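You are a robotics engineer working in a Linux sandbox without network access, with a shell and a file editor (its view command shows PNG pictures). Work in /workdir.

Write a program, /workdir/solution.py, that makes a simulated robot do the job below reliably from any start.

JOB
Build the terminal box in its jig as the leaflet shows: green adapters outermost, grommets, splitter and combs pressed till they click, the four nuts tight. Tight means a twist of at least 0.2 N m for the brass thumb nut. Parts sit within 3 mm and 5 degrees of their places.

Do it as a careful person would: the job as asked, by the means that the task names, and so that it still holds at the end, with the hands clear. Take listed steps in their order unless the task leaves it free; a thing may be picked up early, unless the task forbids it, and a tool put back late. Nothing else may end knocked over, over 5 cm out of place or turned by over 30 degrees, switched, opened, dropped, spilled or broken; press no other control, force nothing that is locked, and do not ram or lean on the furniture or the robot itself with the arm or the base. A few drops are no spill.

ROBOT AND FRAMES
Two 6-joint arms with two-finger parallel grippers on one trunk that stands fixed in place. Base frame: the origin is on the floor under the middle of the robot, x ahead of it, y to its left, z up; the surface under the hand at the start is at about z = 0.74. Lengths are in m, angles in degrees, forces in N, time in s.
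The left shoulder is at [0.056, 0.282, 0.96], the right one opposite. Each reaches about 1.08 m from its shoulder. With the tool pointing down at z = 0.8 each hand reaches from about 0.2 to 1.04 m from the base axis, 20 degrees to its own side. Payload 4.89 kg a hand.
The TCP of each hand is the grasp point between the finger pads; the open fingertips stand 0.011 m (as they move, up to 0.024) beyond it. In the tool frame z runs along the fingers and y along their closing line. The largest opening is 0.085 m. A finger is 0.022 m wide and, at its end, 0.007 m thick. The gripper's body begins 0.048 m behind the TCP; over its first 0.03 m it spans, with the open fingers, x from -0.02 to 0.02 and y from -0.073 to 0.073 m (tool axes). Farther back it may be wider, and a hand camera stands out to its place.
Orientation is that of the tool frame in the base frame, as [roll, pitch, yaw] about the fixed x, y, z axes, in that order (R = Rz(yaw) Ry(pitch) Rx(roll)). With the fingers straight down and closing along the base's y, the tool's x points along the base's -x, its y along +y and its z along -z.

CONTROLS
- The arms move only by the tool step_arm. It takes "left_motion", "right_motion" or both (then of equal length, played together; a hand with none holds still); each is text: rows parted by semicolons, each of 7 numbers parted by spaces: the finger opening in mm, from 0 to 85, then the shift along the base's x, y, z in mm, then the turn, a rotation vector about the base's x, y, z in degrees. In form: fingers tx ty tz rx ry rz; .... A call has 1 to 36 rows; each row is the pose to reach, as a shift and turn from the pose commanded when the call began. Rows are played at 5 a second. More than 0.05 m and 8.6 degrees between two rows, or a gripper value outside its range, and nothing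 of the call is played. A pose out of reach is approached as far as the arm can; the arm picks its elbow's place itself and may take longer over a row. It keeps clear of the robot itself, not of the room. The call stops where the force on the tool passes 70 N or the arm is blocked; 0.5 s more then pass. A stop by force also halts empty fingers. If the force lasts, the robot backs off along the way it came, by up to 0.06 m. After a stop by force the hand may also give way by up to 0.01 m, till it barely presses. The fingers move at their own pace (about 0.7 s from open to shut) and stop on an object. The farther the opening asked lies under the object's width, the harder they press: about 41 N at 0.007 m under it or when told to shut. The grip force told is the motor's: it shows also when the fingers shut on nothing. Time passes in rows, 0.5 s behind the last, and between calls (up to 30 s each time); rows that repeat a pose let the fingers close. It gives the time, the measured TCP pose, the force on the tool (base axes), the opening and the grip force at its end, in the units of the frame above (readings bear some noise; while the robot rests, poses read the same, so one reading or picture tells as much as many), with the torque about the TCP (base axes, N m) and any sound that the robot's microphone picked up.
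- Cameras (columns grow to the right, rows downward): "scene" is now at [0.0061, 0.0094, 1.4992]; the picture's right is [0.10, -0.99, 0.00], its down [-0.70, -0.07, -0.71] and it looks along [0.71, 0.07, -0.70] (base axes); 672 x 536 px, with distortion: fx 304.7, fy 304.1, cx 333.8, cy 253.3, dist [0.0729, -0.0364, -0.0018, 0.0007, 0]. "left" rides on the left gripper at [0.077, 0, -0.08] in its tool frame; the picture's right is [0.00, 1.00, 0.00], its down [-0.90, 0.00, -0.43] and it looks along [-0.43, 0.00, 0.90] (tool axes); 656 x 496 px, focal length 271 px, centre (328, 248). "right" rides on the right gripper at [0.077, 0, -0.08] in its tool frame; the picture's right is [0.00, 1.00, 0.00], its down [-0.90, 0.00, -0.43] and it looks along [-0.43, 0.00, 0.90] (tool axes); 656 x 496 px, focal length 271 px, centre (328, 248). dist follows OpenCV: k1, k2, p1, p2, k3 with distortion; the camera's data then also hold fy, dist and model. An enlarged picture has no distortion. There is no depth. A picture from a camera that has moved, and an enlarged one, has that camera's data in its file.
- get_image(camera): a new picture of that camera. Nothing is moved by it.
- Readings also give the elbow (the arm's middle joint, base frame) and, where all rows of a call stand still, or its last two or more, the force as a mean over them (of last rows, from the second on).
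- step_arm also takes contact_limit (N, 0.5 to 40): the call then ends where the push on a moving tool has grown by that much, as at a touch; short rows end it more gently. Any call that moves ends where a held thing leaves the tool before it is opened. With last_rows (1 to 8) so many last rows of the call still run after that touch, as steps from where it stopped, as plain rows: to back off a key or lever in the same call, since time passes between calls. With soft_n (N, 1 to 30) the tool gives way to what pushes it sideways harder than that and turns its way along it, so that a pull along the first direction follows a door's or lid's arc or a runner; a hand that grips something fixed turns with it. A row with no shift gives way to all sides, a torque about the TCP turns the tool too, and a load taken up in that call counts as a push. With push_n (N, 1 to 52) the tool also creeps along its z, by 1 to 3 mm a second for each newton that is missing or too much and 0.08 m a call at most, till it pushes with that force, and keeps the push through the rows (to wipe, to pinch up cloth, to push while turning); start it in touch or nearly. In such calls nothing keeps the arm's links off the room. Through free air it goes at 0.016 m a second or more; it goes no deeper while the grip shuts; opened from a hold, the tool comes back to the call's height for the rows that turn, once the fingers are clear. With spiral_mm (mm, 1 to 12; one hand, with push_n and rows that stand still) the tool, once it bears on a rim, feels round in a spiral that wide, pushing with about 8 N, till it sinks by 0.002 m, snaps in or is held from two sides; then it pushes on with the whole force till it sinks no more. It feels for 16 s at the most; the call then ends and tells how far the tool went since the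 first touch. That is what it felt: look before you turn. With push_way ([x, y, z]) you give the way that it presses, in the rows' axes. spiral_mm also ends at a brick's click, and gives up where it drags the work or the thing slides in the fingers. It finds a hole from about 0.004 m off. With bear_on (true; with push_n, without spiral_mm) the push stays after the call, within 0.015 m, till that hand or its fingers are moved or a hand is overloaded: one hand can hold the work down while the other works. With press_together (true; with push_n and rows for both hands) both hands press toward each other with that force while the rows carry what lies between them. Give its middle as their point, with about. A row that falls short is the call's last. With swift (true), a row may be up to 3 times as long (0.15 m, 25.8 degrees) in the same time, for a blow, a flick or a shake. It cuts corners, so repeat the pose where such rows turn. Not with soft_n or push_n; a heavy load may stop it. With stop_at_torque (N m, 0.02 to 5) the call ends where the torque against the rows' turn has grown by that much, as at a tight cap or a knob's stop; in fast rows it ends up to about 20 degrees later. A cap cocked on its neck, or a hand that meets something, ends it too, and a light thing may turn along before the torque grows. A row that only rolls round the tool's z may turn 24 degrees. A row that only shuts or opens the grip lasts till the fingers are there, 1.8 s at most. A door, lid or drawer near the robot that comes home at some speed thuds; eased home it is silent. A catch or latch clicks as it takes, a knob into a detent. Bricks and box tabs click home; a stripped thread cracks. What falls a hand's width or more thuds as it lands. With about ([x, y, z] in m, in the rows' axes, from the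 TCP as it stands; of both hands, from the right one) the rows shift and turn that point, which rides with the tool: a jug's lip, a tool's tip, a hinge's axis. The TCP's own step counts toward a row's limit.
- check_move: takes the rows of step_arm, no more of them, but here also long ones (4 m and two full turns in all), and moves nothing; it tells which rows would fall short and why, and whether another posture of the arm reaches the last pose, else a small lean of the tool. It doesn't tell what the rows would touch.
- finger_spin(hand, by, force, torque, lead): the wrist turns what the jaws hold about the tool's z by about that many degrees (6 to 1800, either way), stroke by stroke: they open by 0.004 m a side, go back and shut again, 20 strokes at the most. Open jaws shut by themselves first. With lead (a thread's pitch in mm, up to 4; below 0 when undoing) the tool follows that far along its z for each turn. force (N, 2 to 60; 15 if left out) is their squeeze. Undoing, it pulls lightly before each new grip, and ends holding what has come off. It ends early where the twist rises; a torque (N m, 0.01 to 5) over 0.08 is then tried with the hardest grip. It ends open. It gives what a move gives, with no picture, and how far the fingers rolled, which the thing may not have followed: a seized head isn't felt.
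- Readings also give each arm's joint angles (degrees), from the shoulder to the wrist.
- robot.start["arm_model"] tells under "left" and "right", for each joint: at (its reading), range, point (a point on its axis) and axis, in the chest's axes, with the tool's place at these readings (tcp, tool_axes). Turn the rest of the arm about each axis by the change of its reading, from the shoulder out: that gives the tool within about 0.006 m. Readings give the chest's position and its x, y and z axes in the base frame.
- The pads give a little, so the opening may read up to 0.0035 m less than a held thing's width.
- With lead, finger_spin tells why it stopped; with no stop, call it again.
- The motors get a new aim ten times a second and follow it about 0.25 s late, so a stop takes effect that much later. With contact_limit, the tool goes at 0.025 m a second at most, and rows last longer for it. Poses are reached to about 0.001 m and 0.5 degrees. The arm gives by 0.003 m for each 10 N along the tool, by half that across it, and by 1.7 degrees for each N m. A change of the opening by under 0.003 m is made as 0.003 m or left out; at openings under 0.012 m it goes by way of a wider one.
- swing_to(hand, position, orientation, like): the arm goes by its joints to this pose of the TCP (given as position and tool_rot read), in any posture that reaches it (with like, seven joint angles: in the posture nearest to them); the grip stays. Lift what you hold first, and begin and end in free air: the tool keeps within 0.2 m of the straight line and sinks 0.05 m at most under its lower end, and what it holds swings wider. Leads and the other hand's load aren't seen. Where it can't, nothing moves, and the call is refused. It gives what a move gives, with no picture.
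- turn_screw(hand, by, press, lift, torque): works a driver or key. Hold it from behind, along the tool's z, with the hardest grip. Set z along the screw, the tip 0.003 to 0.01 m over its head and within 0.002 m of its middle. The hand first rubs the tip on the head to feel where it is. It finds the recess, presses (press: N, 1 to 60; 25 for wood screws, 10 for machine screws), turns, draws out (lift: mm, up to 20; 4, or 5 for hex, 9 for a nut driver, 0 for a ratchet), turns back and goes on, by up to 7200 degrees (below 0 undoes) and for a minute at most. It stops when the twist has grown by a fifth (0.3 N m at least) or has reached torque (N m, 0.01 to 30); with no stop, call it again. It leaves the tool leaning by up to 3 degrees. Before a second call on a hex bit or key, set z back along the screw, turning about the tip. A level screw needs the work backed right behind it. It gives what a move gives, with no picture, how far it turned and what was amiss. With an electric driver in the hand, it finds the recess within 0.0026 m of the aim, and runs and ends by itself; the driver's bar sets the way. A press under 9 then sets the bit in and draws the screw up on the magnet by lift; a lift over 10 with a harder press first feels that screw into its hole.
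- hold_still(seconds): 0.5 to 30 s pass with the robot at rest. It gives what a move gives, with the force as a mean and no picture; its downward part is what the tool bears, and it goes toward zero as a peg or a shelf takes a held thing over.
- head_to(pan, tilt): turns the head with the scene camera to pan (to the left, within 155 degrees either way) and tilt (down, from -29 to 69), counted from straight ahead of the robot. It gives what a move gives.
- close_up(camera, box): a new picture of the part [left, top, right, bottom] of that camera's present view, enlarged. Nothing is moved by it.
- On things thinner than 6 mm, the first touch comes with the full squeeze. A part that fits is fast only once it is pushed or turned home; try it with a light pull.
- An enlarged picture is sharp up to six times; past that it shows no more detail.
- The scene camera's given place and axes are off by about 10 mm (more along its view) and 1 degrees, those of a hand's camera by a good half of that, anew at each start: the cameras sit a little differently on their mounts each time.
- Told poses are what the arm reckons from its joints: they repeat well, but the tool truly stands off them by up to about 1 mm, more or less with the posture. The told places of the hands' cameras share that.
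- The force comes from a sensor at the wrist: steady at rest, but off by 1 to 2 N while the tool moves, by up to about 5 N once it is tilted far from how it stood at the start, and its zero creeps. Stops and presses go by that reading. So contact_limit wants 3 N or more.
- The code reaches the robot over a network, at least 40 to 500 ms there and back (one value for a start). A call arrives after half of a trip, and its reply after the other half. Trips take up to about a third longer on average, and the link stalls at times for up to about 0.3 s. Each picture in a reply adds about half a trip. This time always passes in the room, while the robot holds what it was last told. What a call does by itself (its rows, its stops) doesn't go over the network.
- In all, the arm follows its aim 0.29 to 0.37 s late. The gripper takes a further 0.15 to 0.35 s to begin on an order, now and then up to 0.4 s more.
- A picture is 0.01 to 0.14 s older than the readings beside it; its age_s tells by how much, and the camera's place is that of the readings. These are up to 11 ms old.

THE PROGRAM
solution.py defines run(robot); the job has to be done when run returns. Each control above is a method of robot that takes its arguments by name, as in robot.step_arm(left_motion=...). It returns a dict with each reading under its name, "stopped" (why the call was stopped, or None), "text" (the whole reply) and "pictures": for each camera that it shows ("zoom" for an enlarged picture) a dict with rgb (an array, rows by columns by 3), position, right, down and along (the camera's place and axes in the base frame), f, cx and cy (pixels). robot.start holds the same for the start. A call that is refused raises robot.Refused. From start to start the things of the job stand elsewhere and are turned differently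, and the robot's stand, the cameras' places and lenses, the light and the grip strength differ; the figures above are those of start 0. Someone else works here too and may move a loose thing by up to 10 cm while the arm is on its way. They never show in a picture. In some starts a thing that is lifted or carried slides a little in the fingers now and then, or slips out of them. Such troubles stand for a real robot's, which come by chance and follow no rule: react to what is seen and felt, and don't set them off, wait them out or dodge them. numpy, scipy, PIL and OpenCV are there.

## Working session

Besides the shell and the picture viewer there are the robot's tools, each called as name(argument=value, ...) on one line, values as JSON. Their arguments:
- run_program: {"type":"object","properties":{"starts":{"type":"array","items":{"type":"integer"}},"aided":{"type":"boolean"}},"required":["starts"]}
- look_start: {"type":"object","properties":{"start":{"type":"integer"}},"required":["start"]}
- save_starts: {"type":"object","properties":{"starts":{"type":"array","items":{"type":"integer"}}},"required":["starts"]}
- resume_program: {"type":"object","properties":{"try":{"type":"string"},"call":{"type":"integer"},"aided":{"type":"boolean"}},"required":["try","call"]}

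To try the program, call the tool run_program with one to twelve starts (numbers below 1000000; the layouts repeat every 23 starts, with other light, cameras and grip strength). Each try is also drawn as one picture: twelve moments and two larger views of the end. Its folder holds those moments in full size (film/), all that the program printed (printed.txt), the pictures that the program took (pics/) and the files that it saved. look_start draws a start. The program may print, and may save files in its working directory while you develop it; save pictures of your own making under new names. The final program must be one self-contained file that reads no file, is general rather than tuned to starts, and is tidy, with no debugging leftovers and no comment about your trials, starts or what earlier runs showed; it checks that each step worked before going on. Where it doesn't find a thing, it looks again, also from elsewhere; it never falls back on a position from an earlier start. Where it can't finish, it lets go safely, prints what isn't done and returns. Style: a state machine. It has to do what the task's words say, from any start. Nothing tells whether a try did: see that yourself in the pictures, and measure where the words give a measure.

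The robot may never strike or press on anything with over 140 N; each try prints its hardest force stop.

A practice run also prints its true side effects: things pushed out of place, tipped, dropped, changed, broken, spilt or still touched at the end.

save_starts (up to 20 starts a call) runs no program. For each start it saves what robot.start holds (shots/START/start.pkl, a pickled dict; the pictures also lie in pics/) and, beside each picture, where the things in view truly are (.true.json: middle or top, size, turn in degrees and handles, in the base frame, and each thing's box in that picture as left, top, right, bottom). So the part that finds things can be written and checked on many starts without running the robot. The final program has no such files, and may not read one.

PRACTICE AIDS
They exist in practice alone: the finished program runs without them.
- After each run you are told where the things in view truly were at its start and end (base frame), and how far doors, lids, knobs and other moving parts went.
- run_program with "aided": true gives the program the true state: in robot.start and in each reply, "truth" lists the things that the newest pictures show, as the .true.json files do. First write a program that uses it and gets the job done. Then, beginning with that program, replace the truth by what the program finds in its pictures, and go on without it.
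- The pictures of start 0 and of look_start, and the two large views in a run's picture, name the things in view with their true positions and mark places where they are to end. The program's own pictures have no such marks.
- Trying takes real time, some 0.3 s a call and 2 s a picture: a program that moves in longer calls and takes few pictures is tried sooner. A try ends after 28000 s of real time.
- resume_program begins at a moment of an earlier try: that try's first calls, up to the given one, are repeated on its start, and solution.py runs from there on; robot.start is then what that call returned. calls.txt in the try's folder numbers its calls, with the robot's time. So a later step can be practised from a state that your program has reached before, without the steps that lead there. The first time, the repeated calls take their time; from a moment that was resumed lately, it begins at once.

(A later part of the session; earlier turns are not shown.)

```bash
cd /workdir && cat src/00_head.py src/10_geometry.py src/15_models.py src/17_kinds.py
```

```text
import enum
import functools
import itertools
import math
from collections import namedtuple

import cv2
import numpy as np
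from scipy.optimize import least_squares
from scipy.spatial import ConvexHull
from scipy.spatial.transform import Rotation

# ---------------------------------------------------------------------------------------------------------------------
# Poses and solid models
# ---------------------------------------------------------------------------------------------------------------------

MM = 0.001
UP = np.array([0.0, 0.0, 1.0])


def shift(x=0.0, y=0.0, z=0.0):
    pose = np.eye(4)
    pose[:3, 3] = x, y, z
    return pose


def turn(axis, degrees):
    c, s = math.cos(math.radians(degrees)), math.sin(math.radians(degrees))
    i, j = {"x": (1, 2), "y": (2, 0), "z": (0, 1)}[axis]
    pose = np.eye(4)
    pose[i, i], pose[i, j], pose[j, i], pose[j, j] = c, -s, s, c
    return pose


def inverse(pose):
    back = np.eye(4)
    back[:3, :3] = pose[:3, :3].T
    back[:3, 3] = -back[:3, :3] @ pose[:3, 3]
    return back


def nudge(six):
    """The pose of a shift in mm and a rotation vector in degrees."""
    pose = shift(*(np.asarray(six[:3]) * MM))
    pose[:3, :3] = cv2.Rodrigues(np.radians(np.asarray(six[3:], float)))[0]
    return pose


def about(point, pose):
    """The same turn and shift, made about a point."""
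    return shift(*point) @ pose @ shift(*-np.asarray(point))


def difference(pose, base):
    """The six numbers that nudge base into pose, in base's own axes."""
    step = inverse(base) @ pose
    return np.r_[step[:3, 3] / MM, Rotation.from_matrix(step[:3, :3]).as_rotvec(degrees=True)]


def carry(pose, points):
    return np.asarray(points) @ pose[:3, :3].T + pose[:3, 3]


def unit(vector):
    return vector / max(np.linalg.norm(vector), 1e-12)


def heading(pose):
    return math.degrees(math.atan2(pose[1, 0], pose[0, 0]))


def tilt(pose):
    return math.degrees(math.atan2(math.hypot(pose[0, 2], pose[1, 2]), pose[2, 2]))


def wrap(degrees, period=360.0):
    return (degrees + period / 2) % period - period / 2


def ring(radius, count=24, x=0.0, y=0.0):
    angles = np.arange(count) * 2 * math.pi / count
    return np.c_[x + radius * np.cos(angles), y + radius * np.sin(angles)]


def outline(length, width, radius=0.0, x=0.0, y=0.0):
    """A rectangle, with rounded corners if a radius is given."""
    points = []
    for quarter, (sx, sy) in enumerate([(1, 1), (-1, 1), (-1, -1), (1, -1)]):
        angles = (quarter + np.linspace(0, 1, 5 if radius else 1)) * math.pi / 2
        points.append(np.c_[x + sx * (length / 2 - radius) + radius * np.cos(angles),
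                            y + sy * (width / 2 - radius) + radius * np.sin(angles)])
    return np.vstack(points)


def level(polygon, z):
    return np.c_[polygon, np.full(len(polygon), float(z))]


def prism(polygon, low, high):
    return np.vstack([level(polygon, low), level(polygon, high)])


def block(x0, x1, y0, y1, z0, z1, top=0.0, foot=0.0):
    """The corners of a box whose upper and lower edges may be bevelled."""
    return np.vstack([level(outline(abs(x1 - x0) - 2 * inset, abs(y1 - y0) - 2 * inset, 0, (x0 + x1) / 2, (y0 + y1) / 2), z)
                      for inset, z in {(foot, z0), (0, z0 + foot), (0, z1 - top), (top, z1)}])


def rod(radius, z0, z1, top=0.0, foot=0.0, x=0.0, y=0.0):
    """The corners of an upright cylinder whose upper and lower edges may be bevelled."""
    return np.vstack([level(ring(radius - inset, 24, x, y), z)
                      for inset, z in {(foot, z0), (0, z0 + foot), (0, z1 - top), (top, z1)}])


class Shape:
    """Convex solids and closed lines drawn on their faces, given in mm; kept in metres as points along their edges."""

    def __init__(self, solids, lines=(), spacing=1.5):
        self.solids = [corners * MM for corners in solids]
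        self.corners = np.vstack(self.solids)
        self.low, self.high = self.corners.min(0), self.corners.max(0)
        self.middle, self.radius = (self.low + self.high) / 2, np.linalg.norm(self.high - self.low) / 2
        self.spacing = spacing * MM
        edges, planes = [], []
        for number, corners in enumerate(solids):
            hull = ConvexHull(corners * MM)
            planes.append(np.unique(hull.equations.round(7), axis=0))
            for face, neighbours in enumerate(hull.neighbors):
                for far, other in enumerate(neighbours):
                    one, two = hull.equations[face, :3], hull.equations[other, :3]
                    if face < other and one @ two < 0.9999:
                        a, b = hull.points[np.delete(hull.simplices[face], far)]
                        edges.append((a, b, one, two, one @ two < 0.8, number))
        for line in lines:
            normal = unit(np.cross(line, np.roll(line, -1, axis=0)).sum(0))
            edges += [(a * MM, b * MM, normal, normal, True, -1) for a, b in zip(line, np.roll(line, -1, axis=0))]
        self.planes = np.vstack(planes)
        self.first_plane = np.cumsum([0] + [len(p) for p in planes[:-1]])
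        rows = []
        for index, (a, b, one, two, crease, number) in enumerate(edges):
            length = np.linalg.norm(b - a)
            count = max(1, round(length / self.spacing))
            rows += [np.r_[a + (b - a) * (k + 0.5) / count, (b - a) / length, one, two, crease, number,
                           length / count / self.spacing, index] for k in range(count)]
        rows = np.array(rows)
        own = rows[:, 13:14] == np.arange(len(solids))
        rows = rows[(rows[:, 13] < 0) | np.all((self.gaps(rows[:, :3]) > 2e-5) | own, axis=1)]
        self.points, self.tangents, self.one, self.two = (rows[:, k:k + 3] for k in (0, 3, 6, 9))
        self.crease, self.share, self.edge = rows[:, 12] > 0, rows[:, 14], rows[:, 15].astype(int)

    def gaps(self, points):
        """How far each point lies outside each solid."""
        return np.maximum.reduceat(points @ self.planes[:, :3].T + self.planes[:, 3], self.first_plane, axis=1)

    def meets(self, eye, points):
        """The share of the way from the eye to each point at which this shape is met; 1 where it isn't."""
        normals, offsets = self.planes[:, :3], self.planes[:, 3] + 5e-5
        at_eye = normals @ eye + offsets
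        rise = points @ normals.T + offsets - at_eye
        where = -at_eye / np.where(np.abs(rise) < 1e-12, 1e-12, rise)
        enters = np.maximum(np.maximum.reduceat(np.where(rise < -1e-12, where, 0.0), self.first_plane, axis=1), 0.0)
        leaves = np.minimum.reduceat(np.where(rise < -1e-12, 1.0, where), self.first_plane, axis=1)
        return np.where(enters < np.minimum(leaves, 1.0), enters, 1.0).min(1)

    def hides(self, eye, points):
        return self.meets(eye, points) < 1.0

    def facing(self, eye):
        """The numbers of the edge points that show from the eye, and which of them lie on an outline."""
        toward = eye - self.points
        one, two = (self.one * toward).sum(1) > 0, (self.two * toward).sum(1) > 0
        chosen = np.flatnonzero((one != two) | (one & two & self.crease))
        chosen = chosen[~self.hides(eye, self.points[chosen])]
        return chosen, (one != two)[chosen]


def clearance(shape, pose, obstacles, enough=0.03):
    """The gap between a shape and the nearest of the obstacles, each a (shape, pose), if less than enough."""
    least = enough
    for other, other_pose in obstacles:
        step = inverse(other_pose) @ pose
        if np.linalg.norm(carry(step, shape.middle) - other.middle) < shape.radius + other.radius + least:
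            for one, two, between in ((shape, other, step), (other, shape, inverse(step))):
                points = carry(between, one.points)
                points = points[np.all((points > two.low - least) & (points < two.high + least), axis=1)]
                least = min(least, two.gaps(points).min()) if len(points) else least
    return least


def lowest(shape, pose):
    return carry(pose, shape.corners)[:, 2].min()


# ---------------------------------------------------------------------------------------------------------------------
# The housing, the parts and the hand (mm). The housing's x points to its adapter end, its y to its back.
# ---------------------------------------------------------------------------------------------------------------------

TABLE = 0.74
BOTH = (-1, 1)
STUDS = [(x, y) for x, y in ((-70, -80), (70, 80), (70, -80), (-70, 80))]


def housing_shape(spacing):
    rim = outline(208, 138, 6)
    solids = [prism(np.vstack([rim[s * rim[:, 1] > 0], [[-104, 60 * s], [104, 60 * s]]]), 0, 42) for s in BOTH]
    solids += [block(95, 104, -60, 60, 0, 42), block(-104, -95, -60, 60, 0, 18), block(-95, 95, -60, 60, 0, 4)]
    solids += [block(-104, -95, a, b, 18, 42) for a, b in ((-60, -39), (-17, 17), (39, 60))]
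    solids += [block(-95, 95, 60 * s, 63 * s, 41, 46, 0.8) for s in BOTH] + [block(95, 98, -60, 60, 41, 46, 0.8)]
    solids += [block(-98, -95, a, b, 41, 46, 0.8) for a, b in ((-60, -43), (-13, 13), (43, 60))]
    solids += [rod(3, 10, 48, 1, 0, x, -13) for x in (-58, 34)] + [block(x - 8, x + 8, -38, 12, 2, 12, 1) for x in (-58, 34)]
    solids += [block(-63, 3, 29, 47, 3, 27), rod(12.6, 3, 21, 0, 0, 26, 39)]
    solids += [block(x, x + 4.1, y + 5.4 * s, y + 9.5 * s, 3, 30) for x in (60, 67.9) for y in (-45, -15, 15, 45) for s in BOTH]
    solids += [block(60, 72, a, b, 3, 30) for a, b in ((-60, -54.5), (-35.5, -24.5), (-5.5, 5.5), (24.5, 35.5), (54.5, 60))]
    solids += [rod(3, 40, 67, 1, 0, x, y) for x, y in STUDS]
    solids += [block(x - 11, x + 11, y - 11, y + 11, 0, 42, 2) for x, y in STUDS]
    return Shape(solids, [level(outline(60.6, 12.6, 0, -30, 38), 26), level(ring(9.6, 24, 26, 39), 21)], spacing)


def plate(length, width, height):
    return prism(outline(length, width, 6), 0, height)


def cassette_shape():
    end = outline(112, 56, 6)
    solids = [prism(np.vstack([end[s * end[:, 0] > 0], [[40 * s, -28], [40 * s, 28]]]), 0, 12) for s in BOTH]
    solids += [block(-40, 40, 25 * s, 28 * s, 0, 12) for s in BOTH]
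    solids += [block(-40, 40, -25, 25, 0, 2), block(-22.4, 22.4, -13.4, 13.4, 1, 5.2)]
    return Shape(solids, [level(ring(3.6, 16, 46 * s), 12) for s in BOTH])


def gasket_shape():
    rim = outline(208, 138, 6)
    solids = [prism(np.vstack([rim[s * rim[:, 1] > 0], [[-104, 63.5 * s], [104, 63.5 * s]]]), 0, 7.7) for s in BOTH]
    return Shape(solids + [block(98.5 * s, 104 * s, -63.5, 63.5, 0, 7.7) for s in BOTH], spacing=3.0)


def cover_shape():
    solids = [plate(208, 138, 8), block(-33, 33, -7, 7, 5, 26, 3)]
    solids += [block(x - 11, x + 11, y * 60 / 80, y * 91 / 80, 0, 8) for x, y in STUDS]
    return Shape(solids, [level(ring(3.65, 16, x, y), 8) for x, y in STUDS], 3.0)


HOUSING, ROUGH_HOUSING = housing_shape(2.0), housing_shape(9.0)
JIG = Shape([block(105 * sx, 120 * sx, 44 * sy, 85 * sy, 0, 14) for sx in BOTH for sy in BOTH]
            + [block(82 * sx, 105 * sx, 70 * sy, 85 * sy, 0, 14) for sx in BOTH for sy in BOTH], spacing=20)
ADAPTER = Shape([block(-13.7, 13.7, -5, 5, 0, 26, 1.2, 1.2), block(-1.5, 1.5, -9, 9, 0, 26, 1, 1)], spacing=0.8)
GROMMET = Shape([block(a, b, -half, half, 0, 23.55, 0, 1.25) for a, b, half in ((-9, -4.85, 14), (-4.85, 4.85, 10.6), (4.85, 9, 14))],
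                spacing=0.8)
CAPSULE = Shape([rod(9, 0, 38, 1.2, 1.2)], spacing=1.0)
SPLITTER = Shape([block(-30, 30, -6, 6, 0, 20.9, 0, 1.1)], [np.array([[x, -6, z] for x, z in outline(40, 10, 0, 0, 14)])], 1.0)
CASSETTE = cassette_shape()
COMB = Shape([block(-19.9, 19.9, -11, 11, 0, 7.2, 0, 0.9), block(-19.5, 19.5, -9.85, 9.85, 6, 8)], spacing=1.0)
LID = Shape([plate(112, 56, 8)], [level(ring(3.6, 16, 46 * s), 8) for s in BOTH])
GASKET = gasket_shape()
COVER = cover_shape()
NUT = Shape([rod(12.4, 6, 15, 0.85), rod(7.2, 0, 7)], [level(ring(3.3, 16), 15)], 1.0)


def fingertip(opening):
    """How far the fingertips stand beyond the TCP."""
    return math.sqrt(57.5 ** 2 - (opening / 2 - 5.5) ** 2) - 33.2


def pads(opening):
    tip = fingertip(opening)
    side = np.vstack([outline(22, 9, 4.4, 0, tip - 4.5), [[-11, tip - 37.5], [11, tip - 37.5]]])
    return [np.array([[x, s * (opening / 2 + y), z] for x, z in side for y in (0, 6.4)]) for s in BOTH]


@functools.lru_cache(maxsize=None)
def finger_shape(opening):
    """The fingers in the tool's frame, at an opening in whole mm."""
    tip, half, solids = fingertip(opening), opening / 2, pads(opening)
    for s in BOTH:
        solids.append(np.array([[x, s * y, z] for x in (-7, 7) for y, z in (
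            (half + 3, tip - 2), (half + 8, tip - 2), (half + 13.5, tip - 9), (half + 13.5, tip - 38), (half + 3, tip - 38))]))
        solids.append(np.array([[x, s * y, z] for x in (-14, 14) for y, z in (
            (half, tip - 38), (half + 15, tip - 35), (half + 32, tip - 56), (max(half + 32, 62), -85), (10, -85))]))
    return Shape(solids, spacing=10)


@functools.lru_cache(maxsize=None)
def hand_shape(opening):
    """The fingers with the gripper's body and its camera."""
    body = [block(-42, 42, -46, 46, -260, -96), block(-32, 32, -46, 46, -96, -58), block(-61, -30, -29, 29, -129, -80)]
    camera = np.array([[x, y, z] for y in (-28, 28) for x, z in ((60, -88), (92, -77), (108, -110), (84, -129), (30, -129), (30, -100))])
    return Shape([solid / MM for solid in finger_shape(opening).solids] + body + [camera], spacing=3.0)


def resting(shape, turns):
    """The pose in which a shape, turned so, lies on the ground with its middle over the origin."""
    pose = functools.reduce(np.matmul, [turn(*one) for one in turns], np.eye(4))
    x, y, _ = carry(pose, shape.middle)
    return shift(-x, -y, -lowest(shape, pose)) @ pose


# Where an upright part can be gripped: the fingertips' middle, the heading of the closing line, and the width.
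Pinch = namedtuple("Pinch", "x y z heading width")


class Kind:
    """A sort of part, with the most that each tint may cover of it.

    Its rests are the ways it can lie: the first is the usual one, the others follow a fall and may show other tints.
    Where its seat leaves no room for a deep grip, it is let go so many mm above the seat.
    """

    def __init__(self, name, shape, tints, pinches, rests=([],), underside=None, above=0.0, marks=""):
        self.name, self.shape, self.tints, self.pinches = name, shape, tints, [Pinch(*one) for one in pinches]
        self.rests, self.underside, self.above = [resting(shape, turns) for turns in rests], underside or tints, above * MM
        self.round, self.reversible = "round" in marks, "reversible" in marks
        self.yaws = range(0, 360, 30) if self.round else (0,) if "labelled" in marks else (0, 180)

    def disorder(self, pose):
        """The number of quarter turns by which this pose is off upright."""
        quarters = round(tilt(pose) / 90)
        return quarters % 2 if self.reversible else quarters

    def apart(self, one, two):
        """The angle between two poses, or stacks of them, as far as the part's symmetry lets it show."""
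        x, _, z = np.moveaxis((one[..., :3, :3] * two[..., :3, :3]).sum(-2), -1, 0)
        x = 1.0 if self.round else np.abs(x) if len(self.yaws) > 1 else x
        return np.degrees(np.arccos(np.clip(np.minimum(x, np.abs(z) if self.reversible else z), -1, 1)))


class Thing:
    """A loose part. Its rivals are other poses that look much the same from afar; a propped one isn't flat on the table."""

    def __init__(self, kind, pose, score=1.0, propped=False):
        self.kind, self.pose, self.score, self.propped, self.rivals = kind, pose, score, propped, []

    @property
    def middle(self):
        return carry(self.pose, self.kind.shape.middle)

    @property
    def upright(self):
        return tilt(self.pose) < 10 and not self.propped


FLAT, OVER, SIDE, BACK, END = [], [("x", 180)], [("x", 90)], [("x", -90)], [("y", 90)]
ADAPTER_PINCHES = [(0, 0, 8, 0, 27.4), (0, 0, 3, 90, 18)]
ADAPTER_RESTS = [FLAT, SIDE + [("y", 19.5)], END]
CASSETTE_PINCHES = [(0, 0, 3, 90, 56)] + [(x, 0, 4.5, 90, 56) for x in (23, -23)] + [(x, 0, 2, 90, 56) for x in (38, -38)]
GASKET_PINCHES = [(x * s, y * s, 2.4, 90 * (y > 60), 5.5) for x, y in ((0, 66.25), (45, 66.25), (-45, 66.25), (101.25, 0)) for s in BOTH]
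KINDS = {kind.name: kind for kind in [
    Kind("grommet", GROMMET, dict(dark=1, pale=0.4), [(0, 0, 6, 0, 18), (0, 0, 3, 90, 28)], [END, FLAT, SIDE, OVER]),
    Kind("green adapter", ADAPTER, dict(green=1, dark=0.4, pale=0.2), ADAPTER_PINCHES, ADAPTER_RESTS, marks="reversible"),
    Kind("blue adapter", ADAPTER, dict(blue=1, dark=0.4), ADAPTER_PINCHES, ADAPTER_RESTS, marks="reversible"),
    Kind("capsule", CAPSULE, dict(orange=1, red=0.6, yellow=0.7, pale=0.3), [(0, 0, 20, 0, 18)], [FLAT, SIDE], marks="round reversible"),
    Kind("splitter", SPLITTER, dict(pale=1, dark=0.6), [(0, 0, 9, 0, 60), (0, 0, 3, 90, 12)], [BACK, FLAT, SIDE, OVER], marks="labelled"),
    Kind("white cassette", CASSETTE, dict(pale=1, dark=0.1), CASSETTE_PINCHES, [FLAT, OVER, END]),
    Kind("yellow cassette", CASSETTE, dict(yellow=1, pale=0.2), CASSETTE_PINCHES, [FLAT, OVER, END]),
    Kind("comb", COMB, dict(pale=1, dark=0.45), [(0, 0, 1.8, 90, 22), (0, 0, 1.8, 0, 40)], [FLAT, OVER, SIDE, END],
         underside=dict(dark=1, pale=0.2), above=2),
    Kind("lid", LID, dict(red=1, pale=0.2), [(x, 0, 1.5, 90, 56) for x in (0, 20, -20, 38, -38)], marks="reversible"),
    Kind("gasket", GASKET, dict(red=1, orange=1, pale=0.6, dark=0.2), GASKET_PINCHES, above=2, marks="reversible"),
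    Kind("cover", COVER, dict(pale=1, dark=0.1), [(0, 0, 10, 90, 14)]),
    Kind("nut", NUT, dict(yellow=1, pale=0.85, dark=0.15), [(0, 0, 4, 0, 24.6)], [FLAT, OVER, SIDE, [("x", 49)]], marks="round"),
]}

# The leaflet's steps: the part, its seat in the housing, the height at which it first meets the housing, and what follows.
Step = namedtuple("Step", "kind seat entry finish")
STEPS = [Step(KINDS[name], shift(x * MM, y * MM, z * MM), entry * MM, finish) for name, x, y, z, entry, finish in [
    ("grommet", -99.5, -28, 18, 46, "press"), ("grommet", -99.5, 28, 18, 46, "press"),
    ("green adapter", 66, -45, 14, 30, None), ("blue adapter", 66, -15, 14, 30, None),
    ("blue adapter", 66, 15, 14, 30, None), ("green adapter", 66, 45, 14, 30, None),
    ("capsule", 26, 39, 4, 21, None), ("splitter", -30, 38, 20, 27, "press"),
    ("white cassette", -12, -13, 12, 48, None), ("comb", -12, -13, 14, 17.2, "press"),
    ("yellow cassette", -12, -13, 24, 48, None), ("comb", -12, -13, 26, 29.2, "press"),
    ("lid", -12, -13, 36, 48, None), ("gasket", 0, 0, 42, 46, None), ("cover", 0, 0, 50, 67, None),
    *[("nut", x, y, 58, 67, "thread") for x, y in STUDS]]]
```

```bash
cd /workdir && cat src/30_arm.py src/45_measuring.py
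```

```text
# ---------------------------------------------------------------------------------------------------------------------
# The arms
# ---------------------------------------------------------------------------------------------------------------------

DOWN = np.diag([-1.0, 1.0, -1.0, 1.0])
MOUNT = shift(0.077, 0, -0.08) @ turn("y", -25.5) @ turn("z", 90)
CARRY_HEIGHT = 0.085
FULL_STRETCH = 0.814
Posture = namedtuple("Posture", "stretch roll joints")


class Mishap(Exception):
    """A step didn't go as it should."""


def tool_pose(position, yaw=0.0, lean=(0.0, 0.0)):
    """The tool pointing down, turned by yaw and then tipped by a level rotation vector, both in degrees."""
    return shift(*position) @ nudge([0, 0, 0, *lean, 0]) @ turn("z", yaw) @ DOWN


def yaw_and_lean(pose):
    axis = np.cross(-UP, pose[:3, 2])
    lean = unit(axis[:2]) * tilt(pose @ DOWN)
    return heading(nudge([0, 0, 0, *-lean, 0]) @ pose @ DOWN), lean


def raised(pose, height):
    return shift(0, 0, height) @ pose


def backed(tool, height):
    """The tool drawn back to so much higher, by the steepest way that keeps its pads in their planes."""
    way = UP - tool[:3, 1] * tool[2, 1]
    return shift(*way * height / way[2]) @ tool


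class Link:
    """Passes calls on to the robot, and keeps its newest readings and what it has heard."""

    def __init__(self, robot):
        self.robot, self.readings, self.heard = robot, robot.start, ""

    def call(self, control, **arguments):
        try:
            reply = getattr(self.robot, control)(**arguments)
        except self.robot.Refused as refusal:
            raise Mishap(f"{control} was refused: {refusal}") from refusal
        if "left_position" in reply:
            self.readings = reply
            self.heard += str(reply.get("heard", ""))
        return reply


class Arm:
    """An arm with its hand and camera. Its load is the thing that it holds, with its pose in the tool's frame."""

    def __init__(self, link, side):
        self.link, self.side = link, side
        self.outward = 1 if side == "left" else -1
        self.shoulder = np.array([0.06, 0.42 * self.outward, 0.96])
        self.home = tool_pose([0.55, 0.5 * self.outward, 1.05])
        self.mount, self.lens, self.table_colour, self.asked, self.load = MOUNT, None, None, 85.0, None

    def reading(self, name):
        return self.link.readings[f"{self.side}_{name}"]

    @property
    def tool(self):
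        pose = shift(*self.reading("position"))
        pose[:3, :3] = Rotation.from_euler("xyz", self.reading("tool_rot"), degrees=True).as_matrix()
        return pose

    @property
    def opening(self):
        return self.reading("opening") / MM

    @property
    def empty(self):
        return self.opening < self.asked + 2.5

    def posture(self, pose):
        """How far the elbow is stretched and the wrist rolled at this pose, and where the wrist's joints are."""
        (xx, yx, zx, px), (xy, yy, zy, py), (xz, yz, zz, pz) = pose[:3].tolist()
        wrist = np.array([px - 0.242 * zx, py - 0.242 * zy, pz - 0.242 * zz])
        x, y = wrist[0] - self.shoulder[0], wrist[1] - self.shoulder[1]
        angle = math.atan2(y, x) + self.outward * math.asin(min(1.0, 0.134 / math.hypot(x, y)))
        c, s = math.cos(angle), math.sin(angle)
        ahead = np.array([-zz * c, -zz * s, zx * c + zy * s]) / math.hypot(zz, zx * c + zy * s)
        bend = wrist - 0.1 * ahead
        forearm = bend + 0.134 * self.outward * np.array([-s, c, 0.0])
        roll = math.degrees(math.atan2(ahead @ (yx, yy, yz), -ahead @ (xx, xy, xz)))
        return Posture(math.dist(forearm, self.shoulder), roll, (wrist, bend, forearm))

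    def reaches(self, pose):
        posture = self.posture(pose)
        return 0.3 < posture.stretch < FULL_STRETCH - 0.002 and abs(posture.roll) < 168

    def eased(self, pose):
        """The pose, leaning outward by as much as the arm needs to reach it."""
        x, y = unit((pose[:3, 3] - self.shoulder)[:2])
        for _ in range(60):
            if self.posture(pose).stretch > FULL_STRETCH:
                pose = about(pose[:3, 3], nudge([0, 0, 0, 0.2 * y, -0.2 * x, 0])) @ pose
        return pose

    def play(self, poses, **options):
        """Plays the poses as rows. They count from the measured pose, which takes out the arm's standing error."""
        start = self.tool
        rows = []
        for pose in poses:
            rotation = Rotation.from_matrix(pose[:3, :3] @ start[:3, :3].T).as_rotvec(degrees=True)
            rows.append(" ".join(f"{value:.3f}" for value in (self.asked, *(pose[:3, 3] - start[:3, 3]) / MM, *rotation)))
        return self.link.call("step_arm", **{f"{self.side}_motion": "; ".join(rows)}, **options)

    def line(self, start, end, stride):
        """Poses from start to end, at most a stride apart, along which the wrist rolls within its range."""
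        (yaw0, lean0), (yaw1, lean1) = yaw_and_lean(start), yaw_and_lean(end)
        rolled = self.posture(start).roll - self.posture(end).roll
        swing = rolled + wrap(yaw1 - yaw0 - rolled)
        way = end[:3, 3] - start[:3, 3]
        count = math.ceil(max(np.linalg.norm(way) / stride, (abs(swing) + np.linalg.norm(lean1 - lean0)) / 7.0, 0.1))
        return [tool_pose(start[:3, 3] + way * k / count, yaw0 + swing * k / count, lean0 + (lean1 - lean0) * k / count)
                for k in range(1, count + 1)]

    def move(self, *stations, stride=0.035):
        """Goes through free air by way of the stations, and checks that it has come to the last."""
        poses = []
        for station in stations:
            poses += self.line(poses[-1] if poses else self.tool, station, stride)
        poses = [self.eased(pose) for pose in poses + poses[-1:]]
        for first in range(0, len(poses), 36):
            self.play_freely(poses[first:first + 36])
        for allowed in (1.0, 3.0):
            error = difference(self.tool, poses[-1])
            if np.linalg.norm(error[:3]) < allowed and np.linalg.norm(error[3:]) < allowed / 2:
                return
            self.play_freely(self.line(self.tool, poses[-1], stride) + poses[-1:])
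        if np.linalg.norm(difference(self.tool, poses[-1])[:3]) > 3:
            raise Mishap(f"the {self.side} arm fell short")

    def play_freely(self, poses):
        self.check(self.play(poses))

    def check(self, reply, touch=False):
        if self.load and self.empty:
            raise Mishap(f"the {self.load.kind.name} has slipped out of the fingers")
        if reply["stopped"] and not touch:
            raise Mishap(f"the {self.side} arm was stopped: {reply['stopped']}")

    def fingers(self, opening):
        self.asked = float(np.clip(opening, 0, 85))
        self.play([self.tool] * 2)

    def release(self, opening):
        self.load = None
        self.fingers(opening)

    def corners(self, pose):
        """The corners of the hand and of its load, with the tool at this pose."""
        points = carry(pose, hand_shape(round(self.asked)).corners)
        return np.vstack([points, carry(pose @ self.load.pose, self.load.kind.shape.corners)]) if self.load else points

    def shortfall(self, pose):
        """By how much the hand or its load hangs too low to pass over everything on the table."""
        return max(0.0, TABLE + CARRY_HEIGHT - self.corners(pose)[:, 2].min())

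    def travel(self, goal, walls=()):
        """Rises clear of everything on the table, goes over to above the goal, off the walls, and comes down to it."""
        def high(pose):
            return raised(pose, self.shortfall(pose))

        def clear(pose):
            for shape, wall in walls:
                x, y, z = carry(inverse(wall), self.corners(pose)).T
                near = (np.abs(x) < shape.high[0] + 0.04) & (z < shape.high[2] + 0.02)
                pose = shift(*-wall[:3, 1] * np.max(y[near] + 0.015, initial=0.0)) @ pose
            return high(pose)

        start, end = high(self.tool), high(goal)
        self.move(start, *[clear(pose) for pose in self.line(start, end, 0.035)[:-1]], end, goal)

    def lower(self, goal, limit):
        """Goes slowly toward the goal till the push has grown by the limit; tells how far short of it the tool stands."""
        self.check(self.play(self.line(self.tool, raised(goal, -0.0005), 0.002), contact_limit=limit), touch=True)
        return self.tool[2, 3] - goal[2, 3]

    def push(self, force, seconds, **options):
        self.check(self.play([self.tool] * round(5 * seconds), push_n=force, **options), touch=True)

    def rise(self, height=None):
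        """Goes straight up, by this height or else till it is clear, also from a pose in which it presses on something."""
        height = (height or self.shortfall(self.tool)) + 0.0005 * max(0.0, self.reading("force")[2])
        self.play_freely([self.eased(pose) for pose in self.line(self.tool, raised(self.tool, height), 0.008)])

    def viewpoint(self, point, distance, roll=0.0):
        """A pose from which the camera looks down on the point, leaning out only as far as the arm needs to."""
        away, roll = unit((point - self.shoulder)[:2]), np.clip(roll, -120, 120)
        for lean in range(0, 55, 5):
            pose = tool_pose([0, 0, 0], math.degrees(math.atan2(away[1], away[0])) - roll, (lean * away[1], -lean * away[0]))
            pose[:3, 3] = point - carry(pose, MOUNT[:3, 3] + distance * unit(np.array([-0.25, 0, 1])))
            if self.reaches(pose):
                return pose
        return None

    def look(self, point=None, radius=None):
        """A picture; with a point and a radius, an enlarged one of the ball around that point."""
        if point is None:
            self.lens = Picture(self.link.call("get_image", camera=self.side)["pictures"][self.side], self.tool, self.opening)
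            return self.lens
        seen, size = carry(inverse(self.tool @ self.mount), point), self.lens.size
        half = size * np.clip(self.lens.focal * radius * np.linalg.norm(seen) / seen[2] ** 2 / size[1], 1 / 12, 1 / 2)
        middle = np.clip(self.lens.pixels(seen), half, size - half)
        box = [round(value) for value in (*middle - half, *middle + half)]
        return Picture(self.link.call("close_up", camera=self.side, box=box)["pictures"]["zoom"], self.tool, self.opening)


# ---------------------------------------------------------------------------------------------------------------------
# Measuring the housing, the cameras and the parts
# ---------------------------------------------------------------------------------------------------------------------

HOUSING_OUTLINE = Shape([solid / MM for solid in HOUSING.solids[:8] + HOUSING.solids[-4:] + JIG.solids], spacing=50)


def world_sight(arm, picture, shape, pose, screens):
    """A sight of a shape that the six numbers shift along the base's axes and turn about its own middle."""
    back, middle = inverse(picture.tool @ arm.mount), carry(pose, shape.middle)
    return Sight(picture, shape, lambda x: back @ about(middle, nudge(x)) @ pose, screens)


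def moved(shape, pose, x):
    return about(carry(pose, shape.middle), nudge(x)) @ pose


def spot_housing(arm, picture):
    """The likeliest pose of the housing in a picture of the whole table, with the share of its edges that were found."""
    hand = [(finger_shape(round(picture.opening)), inverse(arm.mount))]
    overview, best = Overview(picture, picture.tool @ arm.mount, arm.table_colour, hand), (0.0, None)
    for patch, shares in overview.patches(narrowest=80):
        overlap, pose = patch.best_match(HOUSING_OUTLINE, np.eye(4), TABLE, range(0, 180, 10))
        for yaw in (0, 180) if overlap > 0.55 and shares["pale"] > 0.4 else ():
            guess = pose @ turn("z", yaw)
            found = fit([world_sight(arm, picture, HOUSING, guess, hand)], [10, 10, 6, 1, 1, 4], (12, 6, 3, 1.5))
            if found.support * overlap > best[0] and found.seen > 1000:
                pose_found = moved(HOUSING, guess, found.x)
                best = (found.support * overlap, shift(*pose_found[:2, 3], TABLE) @ turn("z", heading(pose_found)))
    return best


def sight_housing(picture, guess, hand):
    """The housing's pose in the camera's frame, from one picture and many first guesses."""
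    back = inverse(picture.tool @ MOUNT)
    rough, fine = [Sight(picture, shape, lambda x: back @ guess @ nudge(x), hand) for shape in (ROUGH_HOUSING, HOUSING)]
    spread = [15, 15, 15, 1, 1, 3]
    starts = [np.r_[offset, 0, 0, 0] for offset in itertools.product((-10, 0, 10), repeat=3)]
    fits = sorted((fit([rough], spread, (10, 5, 2.5), start) for start in starts), key=lambda one: -one.evidence)
    return fine.pose(max((fit([fine], spread, (3, 1.5, 0.7), one.x) for one in fits[:3]), key=lambda one: one.evidence).x)


def fit_mount(pictures, guess):
    """The camera's place on the hand and the housing's pose, from pictures of the housing that also show the fingers.

    Also tells whether the edges of both were found in all the pictures.
    """
    def housing_at(x):
        return shift(*guess[:2, 3], TABLE) @ turn("z", heading(guess)) @ nudge([*x[6:9], 0, 0, x[9]])

    def in_camera(tool, x):
        return inverse(tool @ MOUNT @ nudge(x[:6])) @ housing_at(x)

    def misfit(x):
        return np.concatenate([x / spread] + [difference(in_camera(picture.tool, x), view) for picture, view in zip(pictures, views)])

    hand = [(finger_shape(round(pictures[0].opening)), inverse(MOUNT))]
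    spread = np.array([5, 5, 9, 0.7, 0.7, 0.7, 10, 10, 0.5, 2])
    views = [sight_housing(picture, guess, hand) for picture in pictures]
    start = least_squares(misfit, np.zeros(10), loss="soft_l1").x
    fingers = Shape(pads(pictures[0].opening), spacing=1.0)
    sights = [Sight(picture, fingers, lambda x: inverse(MOUNT @ nudge(x[:6]))) for picture in pictures]
    sights += [Sight(picture, HOUSING, functools.partial(in_camera, picture.tool), hand) for picture in pictures]
    found = fit(sights, spread, (2, 1.5, 1, 0.5, 0.5), start)
    sure = found.supports[:len(pictures)].mean() > 0.53 and found.supports.min() > 0.38 and abs(found.x[8]) < 2.5
    return MOUNT @ nudge(found.x[:6]), housing_at(found.x), sure


def sights_of(bench, arm, thing, pictures):
    """A function that gives, for a pose of the thing, its sights in these pictures."""
    shape = thing.kind.shape
    others = [other for other in bench.loose
              if other is not thing and np.linalg.norm(other.middle - thing.middle) < other.kind.shape.radius + 0.1]
    screens = [bench.screens(arm, picture, others) for picture in pictures]
    return lambda pose: [world_sight(arm, picture, shape, pose, hiding) for picture, hiding in zip(pictures, screens)]


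def fit_loose(bench, arm, thing, pictures, guesses):
    """A thing's pose near one of the guesses, the share of its edges found in the last picture, and its lead over other poses."""
    kind, sights, fits = thing.kind, sights_of(bench, arm, thing, pictures), []
    for guess in guesses:
        spread = [2, 2, 2, 3, 3, 3] if thing.propped else [4, 4, 0.3, 0, 0, 0 if kind.round and abs(guess[2, 2]) > 0.9 else 6]
        found = fit(sights(guess), spread, (3, 2, 1, 0.5) if len(guesses) > 1 or len(pictures) == 1 else (1.5, 1, 0.5))
        fits.append((found, moved(kind.shape, guess, found.x)))
    most = max(found.evidence for found, _ in fits)
    found, pose = next(one for one in fits if one[0].evidence > most - 5)
    rival = max((other.evidence for other, other_pose in fits if kind.apart(pose, other_pose) > 20), default=-math.inf)
    return pose, found.supports[-1], found.evidence - rival


def likely_poses(thing):
    """The thing's pose and its rivals; those of a small thing also turned by quarters, which its outline hardly shows."""
    turns = (0, 180, 90, 270) if thing.kind.shape.radius < 0.04 and not thing.propped else (0,)
    return [about(carry(pose, thing.kind.shape.middle), turn("z", angle)) @ pose for pose in [thing.pose, *thing.rivals] for angle in turns]


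def fit_held(bench, arm, picture):
    """The pose of the arm's load in the tool's frame, and the share of its edges that were found.

    One picture tells little of depth, so the plainest reading that fits is taken: as gripped, slid down, or shifted anyhow.
    """
    held, shape = arm.load.pose, arm.load.kind.shape
    screens = [screen for screen in bench.screens(arm, picture) if screen[0] is not shape]
    sight = Sight(picture, shape, lambda x: inverse(arm.mount) @ nudge(x) @ held, screens)
    sag = 2.0 if shape.radius > 0.1 else 0.5
    firm = fit([sight], [0.7, 0.4, 0.1, sag, 0.3, 0.5], (1.5 * math.sqrt(2 * sag), 1, 0.5))
    slid = max((fit([sight], [0.1, 0.4, 5, sag, 0.3, 0.5], (3, 1.5, 1, 0.5), [0, 0, z, 0, 0, 0]) for z in (2, 6, 10)), key=lambda one: one.support)
    loose = fit([sight], [3, 0.5, 3, 2, 6, 1.5], (4, 2, 1, 0.5))
    enough = max(firm.support, slid.support, loose.support) - 0.12
    found = firm if abs(firm.x[0]) < 1.0 and firm.support > enough else slid if slid.support > enough else loose
    return nudge(found.x) @ held, found.support


def fit_seated(bench, arm, pictures, shape, seat):
    """The pose of a part that should be in its seat, and the share of its edges that were found."""
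    sights = [world_sight(arm, picture, shape, seat, bench.screens(arm, picture)) for picture in pictures]
    found = fit(sights, [0.5, 0.5, 3, 1, 1, 1], (3, 2, 1, 0.5))
    return moved(shape, seat, found.x), found.support


def fit_housing(bench, arm, picture):
    """The housing's pose as this arm sees it from here; where too little of it shows, the pose as it was known."""
    screens = [screen for screen in bench.screens(arm, picture) if screen[0] is not HOUSING]
    found = fit([world_sight(arm, picture, HOUSING, bench.housing, screens)], [0.7, 0.7, 0.5, 0, 0, 0.1], (1.5, 1, 0.5))
    return moved(HOUSING, bench.housing, found.x) if found.support > 0.3 and found.seen > 300 else bench.housing
```

```bash
cd /workdir && cat src/40_bench.py
```

```text
# ---------------------------------------------------------------------------------------------------------------------
# What is known of the table, and the choice of grips and places
# ---------------------------------------------------------------------------------------------------------------------

# An arm takes a thing with the tool at grip, in the thing's frame, and brings it to goal: its seat, if final.
Plan = namedtuple("Plan", "arm thing grip width opening goal final")
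LEAFLET = Shape([block(-235, 235, 0, 120, 0, 330)], spacing=40)
RELEASE = 3.5


def gripping(tip, angle, lean, width):
    """The tool's pose with its fingertips at tip, closing along the heading angle and leaning about that line."""
    return shift(*tip) @ turn("z", angle - 90) @ turn("y", lean) @ DOWN @ shift(0, 0, -fingertip(width) * MM)


def corner_drop(lean):
    """How far the corner of a leaning pad hangs under the middle of its tip."""
    return (6.5 * math.sin(math.radians(abs(lean))) + 4.5 * (1 - math.cos(math.radians(lean)))) * MM


def handles(thing):
    """The ways to take a thing across two faces: a point between them, the closing line, the width, and the thing's axes."""
    kind, size = thing.kind, (thing.kind.shape.high - thing.kind.shape.low) / MM
    ways = [(pinch.x, pinch.y, pinch.heading // 90, pinch.width) for pinch in kind.pinches] + [(0, 0, 2, size[2])] * int(size.max() < 70)
    level_x = math.degrees(math.atan2(-thing.pose[2, 0], thing.pose[2, 1]))
    for (x, y, axis, width), yaw in itertools.product(ways, level_x + np.arange(0, 180, 30) if kind.round else [0]):
        frame = thing.pose @ turn("z", yaw)
        yield carry(frame, [x * MM, y * MM, kind.shape.middle[2]]), frame[:3, axis], width, frame[:3, :3].T


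def bites(thing, point, closing, width, backward, tipping):
    """Tool poses that close on a handle with the wrist toward backward, from the deepest grip to the shallowest.

    The pads stay off the table both as the thing lies and when it is tipped.
    """
    shape, axes = thing.kind.shape, np.eye(4)
    axes[:3, :3] = np.c_[np.cross(backward, closing), closing, -backward]
    across, along, deep = ((carry(thing.pose, shape.points) - point) @ axes[:3, :3] / MM).T
    touched = np.abs(np.abs(along) - width / 2) < 0.5
    tips, grips = np.vstack(pads(width + 7)) * MM, []
    for aside, depth in itertools.product((0, 3, -3, 6, -6), np.arange(12.0, -22.0, -0.5)):
        bite = depth - deep[touched & (np.abs(across - aside) < 9)].min(initial=math.inf)
        tool = shift(*point) @ axes @ shift(aside * MM, 0, (depth - fingertip(width)) * MM)
        corners = carry(tool, tips)
        if (3.5 < bite < 30 and corners[:, 2].min() > TABLE + 0.0013
                and carry(tipping, corners)[:, 2].min() > lowest(shape, tipping @ thing.pose) + 0.0013):
            grips.append((depth - 0.2 * abs(aside), aside, tool))
    chosen = []
    for depth, aside, tool in sorted(grips, key=lambda grip: -grip[0]):
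        if all(abs(depth - other[0]) + abs(aside - other[1]) / 3 > 1.9 for other in chosen):
            chosen.append((depth, aside, tool))
    return [tool for _, _, tool in chosen]


def tipping_grips(thing):
    """Turns that put the thing on a better face, each with tool poses and a width; the most upright and least leaning first."""
    kind, options = thing.kind, []
    for point, closing, width, axes in handles(thing):
        steepest = unit(UP - closing * closing[2])
        for top in [sign * axis for axis in axes for sign in BOTH if abs(axis @ closing) < 0.5 and abs(closing[2]) < 0.72]:
            tipping = np.eye(4)
            tipping[:3, :3] = np.array([closing, np.cross(top, closing), top])
            tipping = turn("z", math.degrees(math.atan2(closing[1], closing[0]))) @ tipping
            disorder = kind.disorder(tipping @ thing.pose)
            height = np.ptp(carry(tipping @ thing.pose, kind.shape.corners)[:, 2])
            askew = thing.propped or np.abs(axes[:, 2]).max() < 0.99
            for lean in (0, 15, -15, 30, -30, 45, -45) if askew or disorder < kind.disorder(thing.pose) else ():
                backward = nudge([0, 0, 0, *closing * lean])[:3, :3] @ steepest
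                leans = np.degrees(np.arccos(np.clip([backward[2], backward @ top], -1, 1)))
                if leans.max() < 50 and top[2] > -0.2:
                    cost = 40 * disorder + leans.sum() / 4 + leans.max() / 2 + (disorder > 0) * height / MM / 2
                    options.append((cost, point, closing, width, backward, tipping))
    for _, point, closing, width, backward, tipping in sorted(options, key=lambda option: option[0]):
        yield tipping, bites(thing, point, closing, width, backward, tipping), width


class Bench:
    """The housing's pose, what is built into it, the leaflet, the outline of the table's top, and the loose things."""

    def __init__(self):
        self.housing, self.built, self.leaflet, self.top, self.loose = None, [], [], np.zeros((0, 2)), []

    def count(self, kind):
        return sum(thing.kind is kind and thing.score > 0.6 for thing in self.loose)

    def fixtures(self):
        built = [(shape, self.housing @ seat) for shape, seat in self.built]
        return [(HOUSING, self.housing), (JIG, self.housing)] + built + self.leaflet

    def obstacles(self, but=None):
        return self.fixtures() + [(thing.kind.shape, thing.pose) for thing in self.loose if thing is not but]

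    def screens(self, arm, picture, things=()):
        """What may hide things in a picture, as shapes with their poses in the camera's frame."""
        back = inverse(picture.tool @ arm.mount)
        hand = [(finger_shape(round(picture.opening)), inverse(arm.mount))]
        if arm.load:
            hand.append((arm.load.kind.shape, inverse(arm.mount) @ arm.load.pose))
        return hand + [(shape, back @ pose) for shape, pose in self.fixtures() + [(one.kind.shape, one.pose) for one in things]]

    def overview(self, arm, picture, things=()):
        return Overview(picture, picture.tool @ arm.mount, arm.table_colour, self.screens(arm, picture, things))

    def find_leaflet(self, views):
        """Takes the longest straight run of foot points in these views for the leaflet's lower edge."""
        x, y = np.vstack([self.overview(arm, picture).foot_points(self.housing) for arm, picture in views]).T
        lines = itertools.product(np.arange(0.18, 0.34, 0.003), np.arange(-0.2, 0.2, 0.01))
        on_line = max((np.abs(y - offset - slope * x) < 0.004 for offset, slope in lines), key=np.sum)
        if len(np.unique(x[on_line])) > 15:
            slope, offset = np.polyfit(x[on_line], y[on_line], 1)
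            middle = (x[on_line].min() + x[on_line].max()) / 2
            foot = shift(middle, offset + slope * middle - 0.004) @ turn("z", math.degrees(math.atan(slope)))
            self.leaflet = [(LEAFLET, self.housing @ foot)]

    def notice(self, arm, picture, kinds, any_rest=False, masked=()):
        """Brings the list of loose things up to date with a picture, in which the masked things are left out."""
        overview = self.overview(arm, picture, masked)
        rim = on_plane(picture, overview.camera, overview.rim, TABLE)[:, :2]
        self.top = cv2.convexHull(np.vstack([self.top, rim]).astype(np.float32))[:, 0]
        self.loose = [thing for thing in self.loose if not overview.is_gone(thing)]
        for thing, whole in overview.things(kinds, self.loose, any_rest):
            known = [other for other in self.loose if np.linalg.norm(other.middle - thing.middle) < 0.015
                     or clearance(thing.kind.shape, thing.pose, [(other.kind.shape, other.pose)]) < 0]
            if thing.score > 0.5 and np.linalg.norm(thing.middle[:2]) < 1.25 and (whole or not known):
                thing.score *= 1.0 if whole else 0.7
                self.loose = [other for other in self.loose if other not in known] + [thing]

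    def room(self, arm, tool, opening, obstacles):
        """The free gap round the hand at this pose, in mm; negative where the arm can't be there."""
        if not arm.reaches(tool):
            return -1.0
        hand = hand_shape(round(opening))
        wrist = np.array(arm.posture(tool).joints)
        if lowest(hand, tool) < TABLE + 0.001 or wrist[:, 2].min() < TABLE + 0.11:
            return -1.0
        if tilt(tool @ DOWN) > 20 and any(other.gaps(carry(inverse(pose), wrist)).min() < 0.075 for other, pose in obstacles):
            return -1.0
        return clearance(hand, tool, obstacles, 0.008) / MM

    def approach(self, arm, thing, tool, width, spare=0.0):
        """The opening with which the hand can come down round the thing, or None, and the gap that is left then."""
        for margin, least in ((12, 3.0), (7, 1.2), (3.5, 0.0))[:2 + thing.propped]:
            opening = min(width + spare + margin, 85)
            way = [backed(tool, height) for height in ((0, 0.008, 0.016, 0.03) if abs(tool[2, 1]) > 0.05 else (0,))]
            room = min(self.room(arm, pose, opening, self.obstacles(thing)) for pose in way)
            if room > least:
                return opening, room - 12 + margin
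        return None, 0.0

    def seating(self, arms, thing, step):
        """The best plan that takes the thing straight to its seat, or None. The tool leans only to reach a far seat."""
        kind, best = thing.kind, (-math.inf, None)
        goals = [self.housing @ raised(step.seat, kind.above) @ turn("z", angle) for angle in kind.yaws]
        far = not any(arm.reaches(tool_pose(goals[0][:3, 3] + 0.03 * UP)) for arm in arms)
        choices = itertools.product(arms, enumerate(kind.pinches), kind.yaws if kind.round else (0, 180), (0, 1.5, 3, 5) if far else (0,))
        for arm, (rank, pinch), yaw, lean in choices if thing.upright else ():
            grip = gripping(np.array(pinch[:3]) * MM + UP * corner_drop(lean), pinch.heading + yaw, lean, pinch.width)
            opening, room = self.approach(arm, thing, thing.pose @ grip, pinch.width)
            for goal in goals if opening else ():
                rolls = [abs(arm.posture(pose @ grip).roll) for pose in (thing.pose, goal)]
                merit = min(room, 6) - sum(rolls) / 100 - rank - 3 * lean - 3 * (arm is not arms[0])
                if merit + 3 > best[0]:
                    seat_room = self.room(arm, goal @ grip, pinch.width + RELEASE, self.fixtures())
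                    if seat_room > -0.2 and merit + min(seat_room, 3) > best[0]:
                        best = (merit + min(seat_room, 3), Plan(arm, thing, grip, pinch.width, opening, goal, True))
        return best[1]

    def lifting(self, arm, thing, tool, width, spare=0.0, twist=np.eye(4), tipping=np.eye(4)):
        """The plan to lift the thing so, or None. The jaws may twist it; its goal is to lie, tipped, at the origin."""
        opening, shape, held = self.approach(arm, thing, tool, width, spare)[0], thing.kind.shape, twist @ thing.pose
        if not opening:
            return None
        lying = tipping @ held
        lying = shift(*-carry(lying, shape.middle)[:2], TABLE - lowest(shape, lying)) @ lying
        return Plan(arm, Thing(thing.kind, held), inverse(held) @ tool, width, opening, lying, False)

    def shifts(self, arms, thing):
        """Plans that lift the thing as it lies, the plainest first."""
        if thing.upright:
            pinches = [(carry(thing.pose, np.array(pinch[:3]) * MM), heading(thing.pose) + pinch.heading, pinch.width)
                       for pinch in sorted(thing.kind.pinches, key=lambda pinch: pinch.z)]
        else:
            pinches = [(np.r_[point[:2], TABLE + 0.002], math.degrees(math.atan2(axis[1], axis[0])), width)
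                       for point, axis, width, _ in handles(thing) if abs(axis[2]) < 0.1]
        turns = range(0, 360, 30) if thing.kind.round and thing.upright else (0, 180)
        for skew, lean in itertools.product((0, 10, 20), (0, 10, 20, 30, 40, 50)):
            for (tip, angle, width), yaw, a, b, arm in itertools.product(pinches, turns, {skew, -skew}, {lean, -lean}, arms):
                spare = width * (1 / math.cos(math.radians(a)) - 1) + 22 * math.tan(math.radians(skew))
                tool = gripping(tip + UP * corner_drop(b), angle + yaw + a, b, width)
                yield self.lifting(arm, thing, tool, width, spare, about(tip, turn("z", a)))

    def tippings(self, arms, thing):
        """Plans that lift a thing that isn't upright, to set it down on a better face."""
        for tipping, tools, width in tipping_grips(thing):
            for arm, yaw in itertools.product(arms, (0, 180)):
                plans = (self.lifting(arm, thing, tool @ turn("z", yaw), width, tipping=tipping) for tool in tools)
                yield next((plan for plan in plans if plan and clearance(
                    hand_shape(round(plan.opening)), plan.grip, [(thing.kind.shape, np.eye(4))]) > 0.5 * MM), None)

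    def inside(self, points):
        """How far each point lies from the table's edge."""
        return np.array([cv2.pointPolygonTest(self.top, (float(x), float(y)), True) for x, y, *_ in points])

    def spots(self, arm, thing):
        """Free places on the table within the arm's easy reach, from the nearest to the farthest."""
        steps = np.arange(-0.5, 0.51, 0.025)
        grid = level(thing.middle[:2] + np.array(list(itertools.product(steps, steps))), TABLE + 0.003)
        girth = np.sort(thing.kind.shape.high - thing.kind.shape.low)[1] / 2
        grid = grid[np.linalg.norm((grid - arm.shoulder)[:, :2], axis=1) < 0.86 + min(girth, 0.04)]
        grid = grid[self.inside(grid) > girth + 0.03]
        for shape, pose in self.obstacles(thing):
            grid = grid[shape.gaps(carry(inverse(pose), grid)).min(1) > girth + 0.02]
        return grid[np.argsort(np.linalg.norm(grid - thing.middle, axis=1))][:120, :2]

    def stagings(self, picks, thing, spots):
        """Plans that set the thing down on these spots."""
        shape, others = thing.kind.shape, self.obstacles(thing)
        for spot, yaw in itertools.product(spots, (0, 30, -30, 60, -60, 90, -90, 180)):
            for pick in picks:
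                goal = shift(*spot) @ turn("z", yaw) @ pick.goal
                if (pick.arm.reaches(goal @ pick.grip) and clearance(shape, goal, others) > 0.02
                        and self.inside(carry(goal, shape.corners[::4])).min() > 0.025
                        and self.room(pick.arm, goal @ pick.grip, pick.opening, others) > 4):
                    yield pick._replace(goal=goal)
                    break

    def staging(self, arms, thing, picks, is_better):
        """The first plan that begins with one of these picks and leaves the thing better placed, or None."""
        picks = filter(None, picks)
        takers = sorted(arms, key=lambda arm: np.linalg.norm(arm.shoulder - self.housing[:3, 3]))
        for some in (list(itertools.islice(picks, 8)) for _ in range(3)):
            for taker in takers if some else ():
                for plan in itertools.islice(self.stagings(some, thing, self.spots(taker, thing)), 200):
                    if is_better(self.standing(thing.kind, plan.goal)):
                        return plan
        return None

    @staticmethod
    def standing(kind, pose):
        """A thing at this pose; one that is the same either way up is taken to be the right way up."""
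        flipped = kind.reversible and pose[2, 2] < -0.5
        return Thing(kind, pose @ about(kind.shape.middle, turn("x", 180)) if flipped else pose)

    def plan(self, arms, thing, step):
        """The next move with this thing: to its seat, else tipped upright, else to a better place."""
        everything = self.loose
        self.loose = [other for other in everything if other is not thing]

        def is_ready(placed):
            return bool(self.seating(arms, placed, step) if placed.upright else any(self.tippings(arms, placed)))

        ways = [self.tippings(arms, thing)] * (not thing.upright) + [self.shifts(arms, thing)] * (not thing.propped)
        ways += [self.tippings(arms, Thing(thing.kind, thing.pose, propped=True))] * (not thing.propped)
        plan = self.seating(arms, thing, step) or next(filter(None, (self.staging(arms, thing, picks, is_ready) for picks in ways)), None)
        self.loose = everything
        return plan
```

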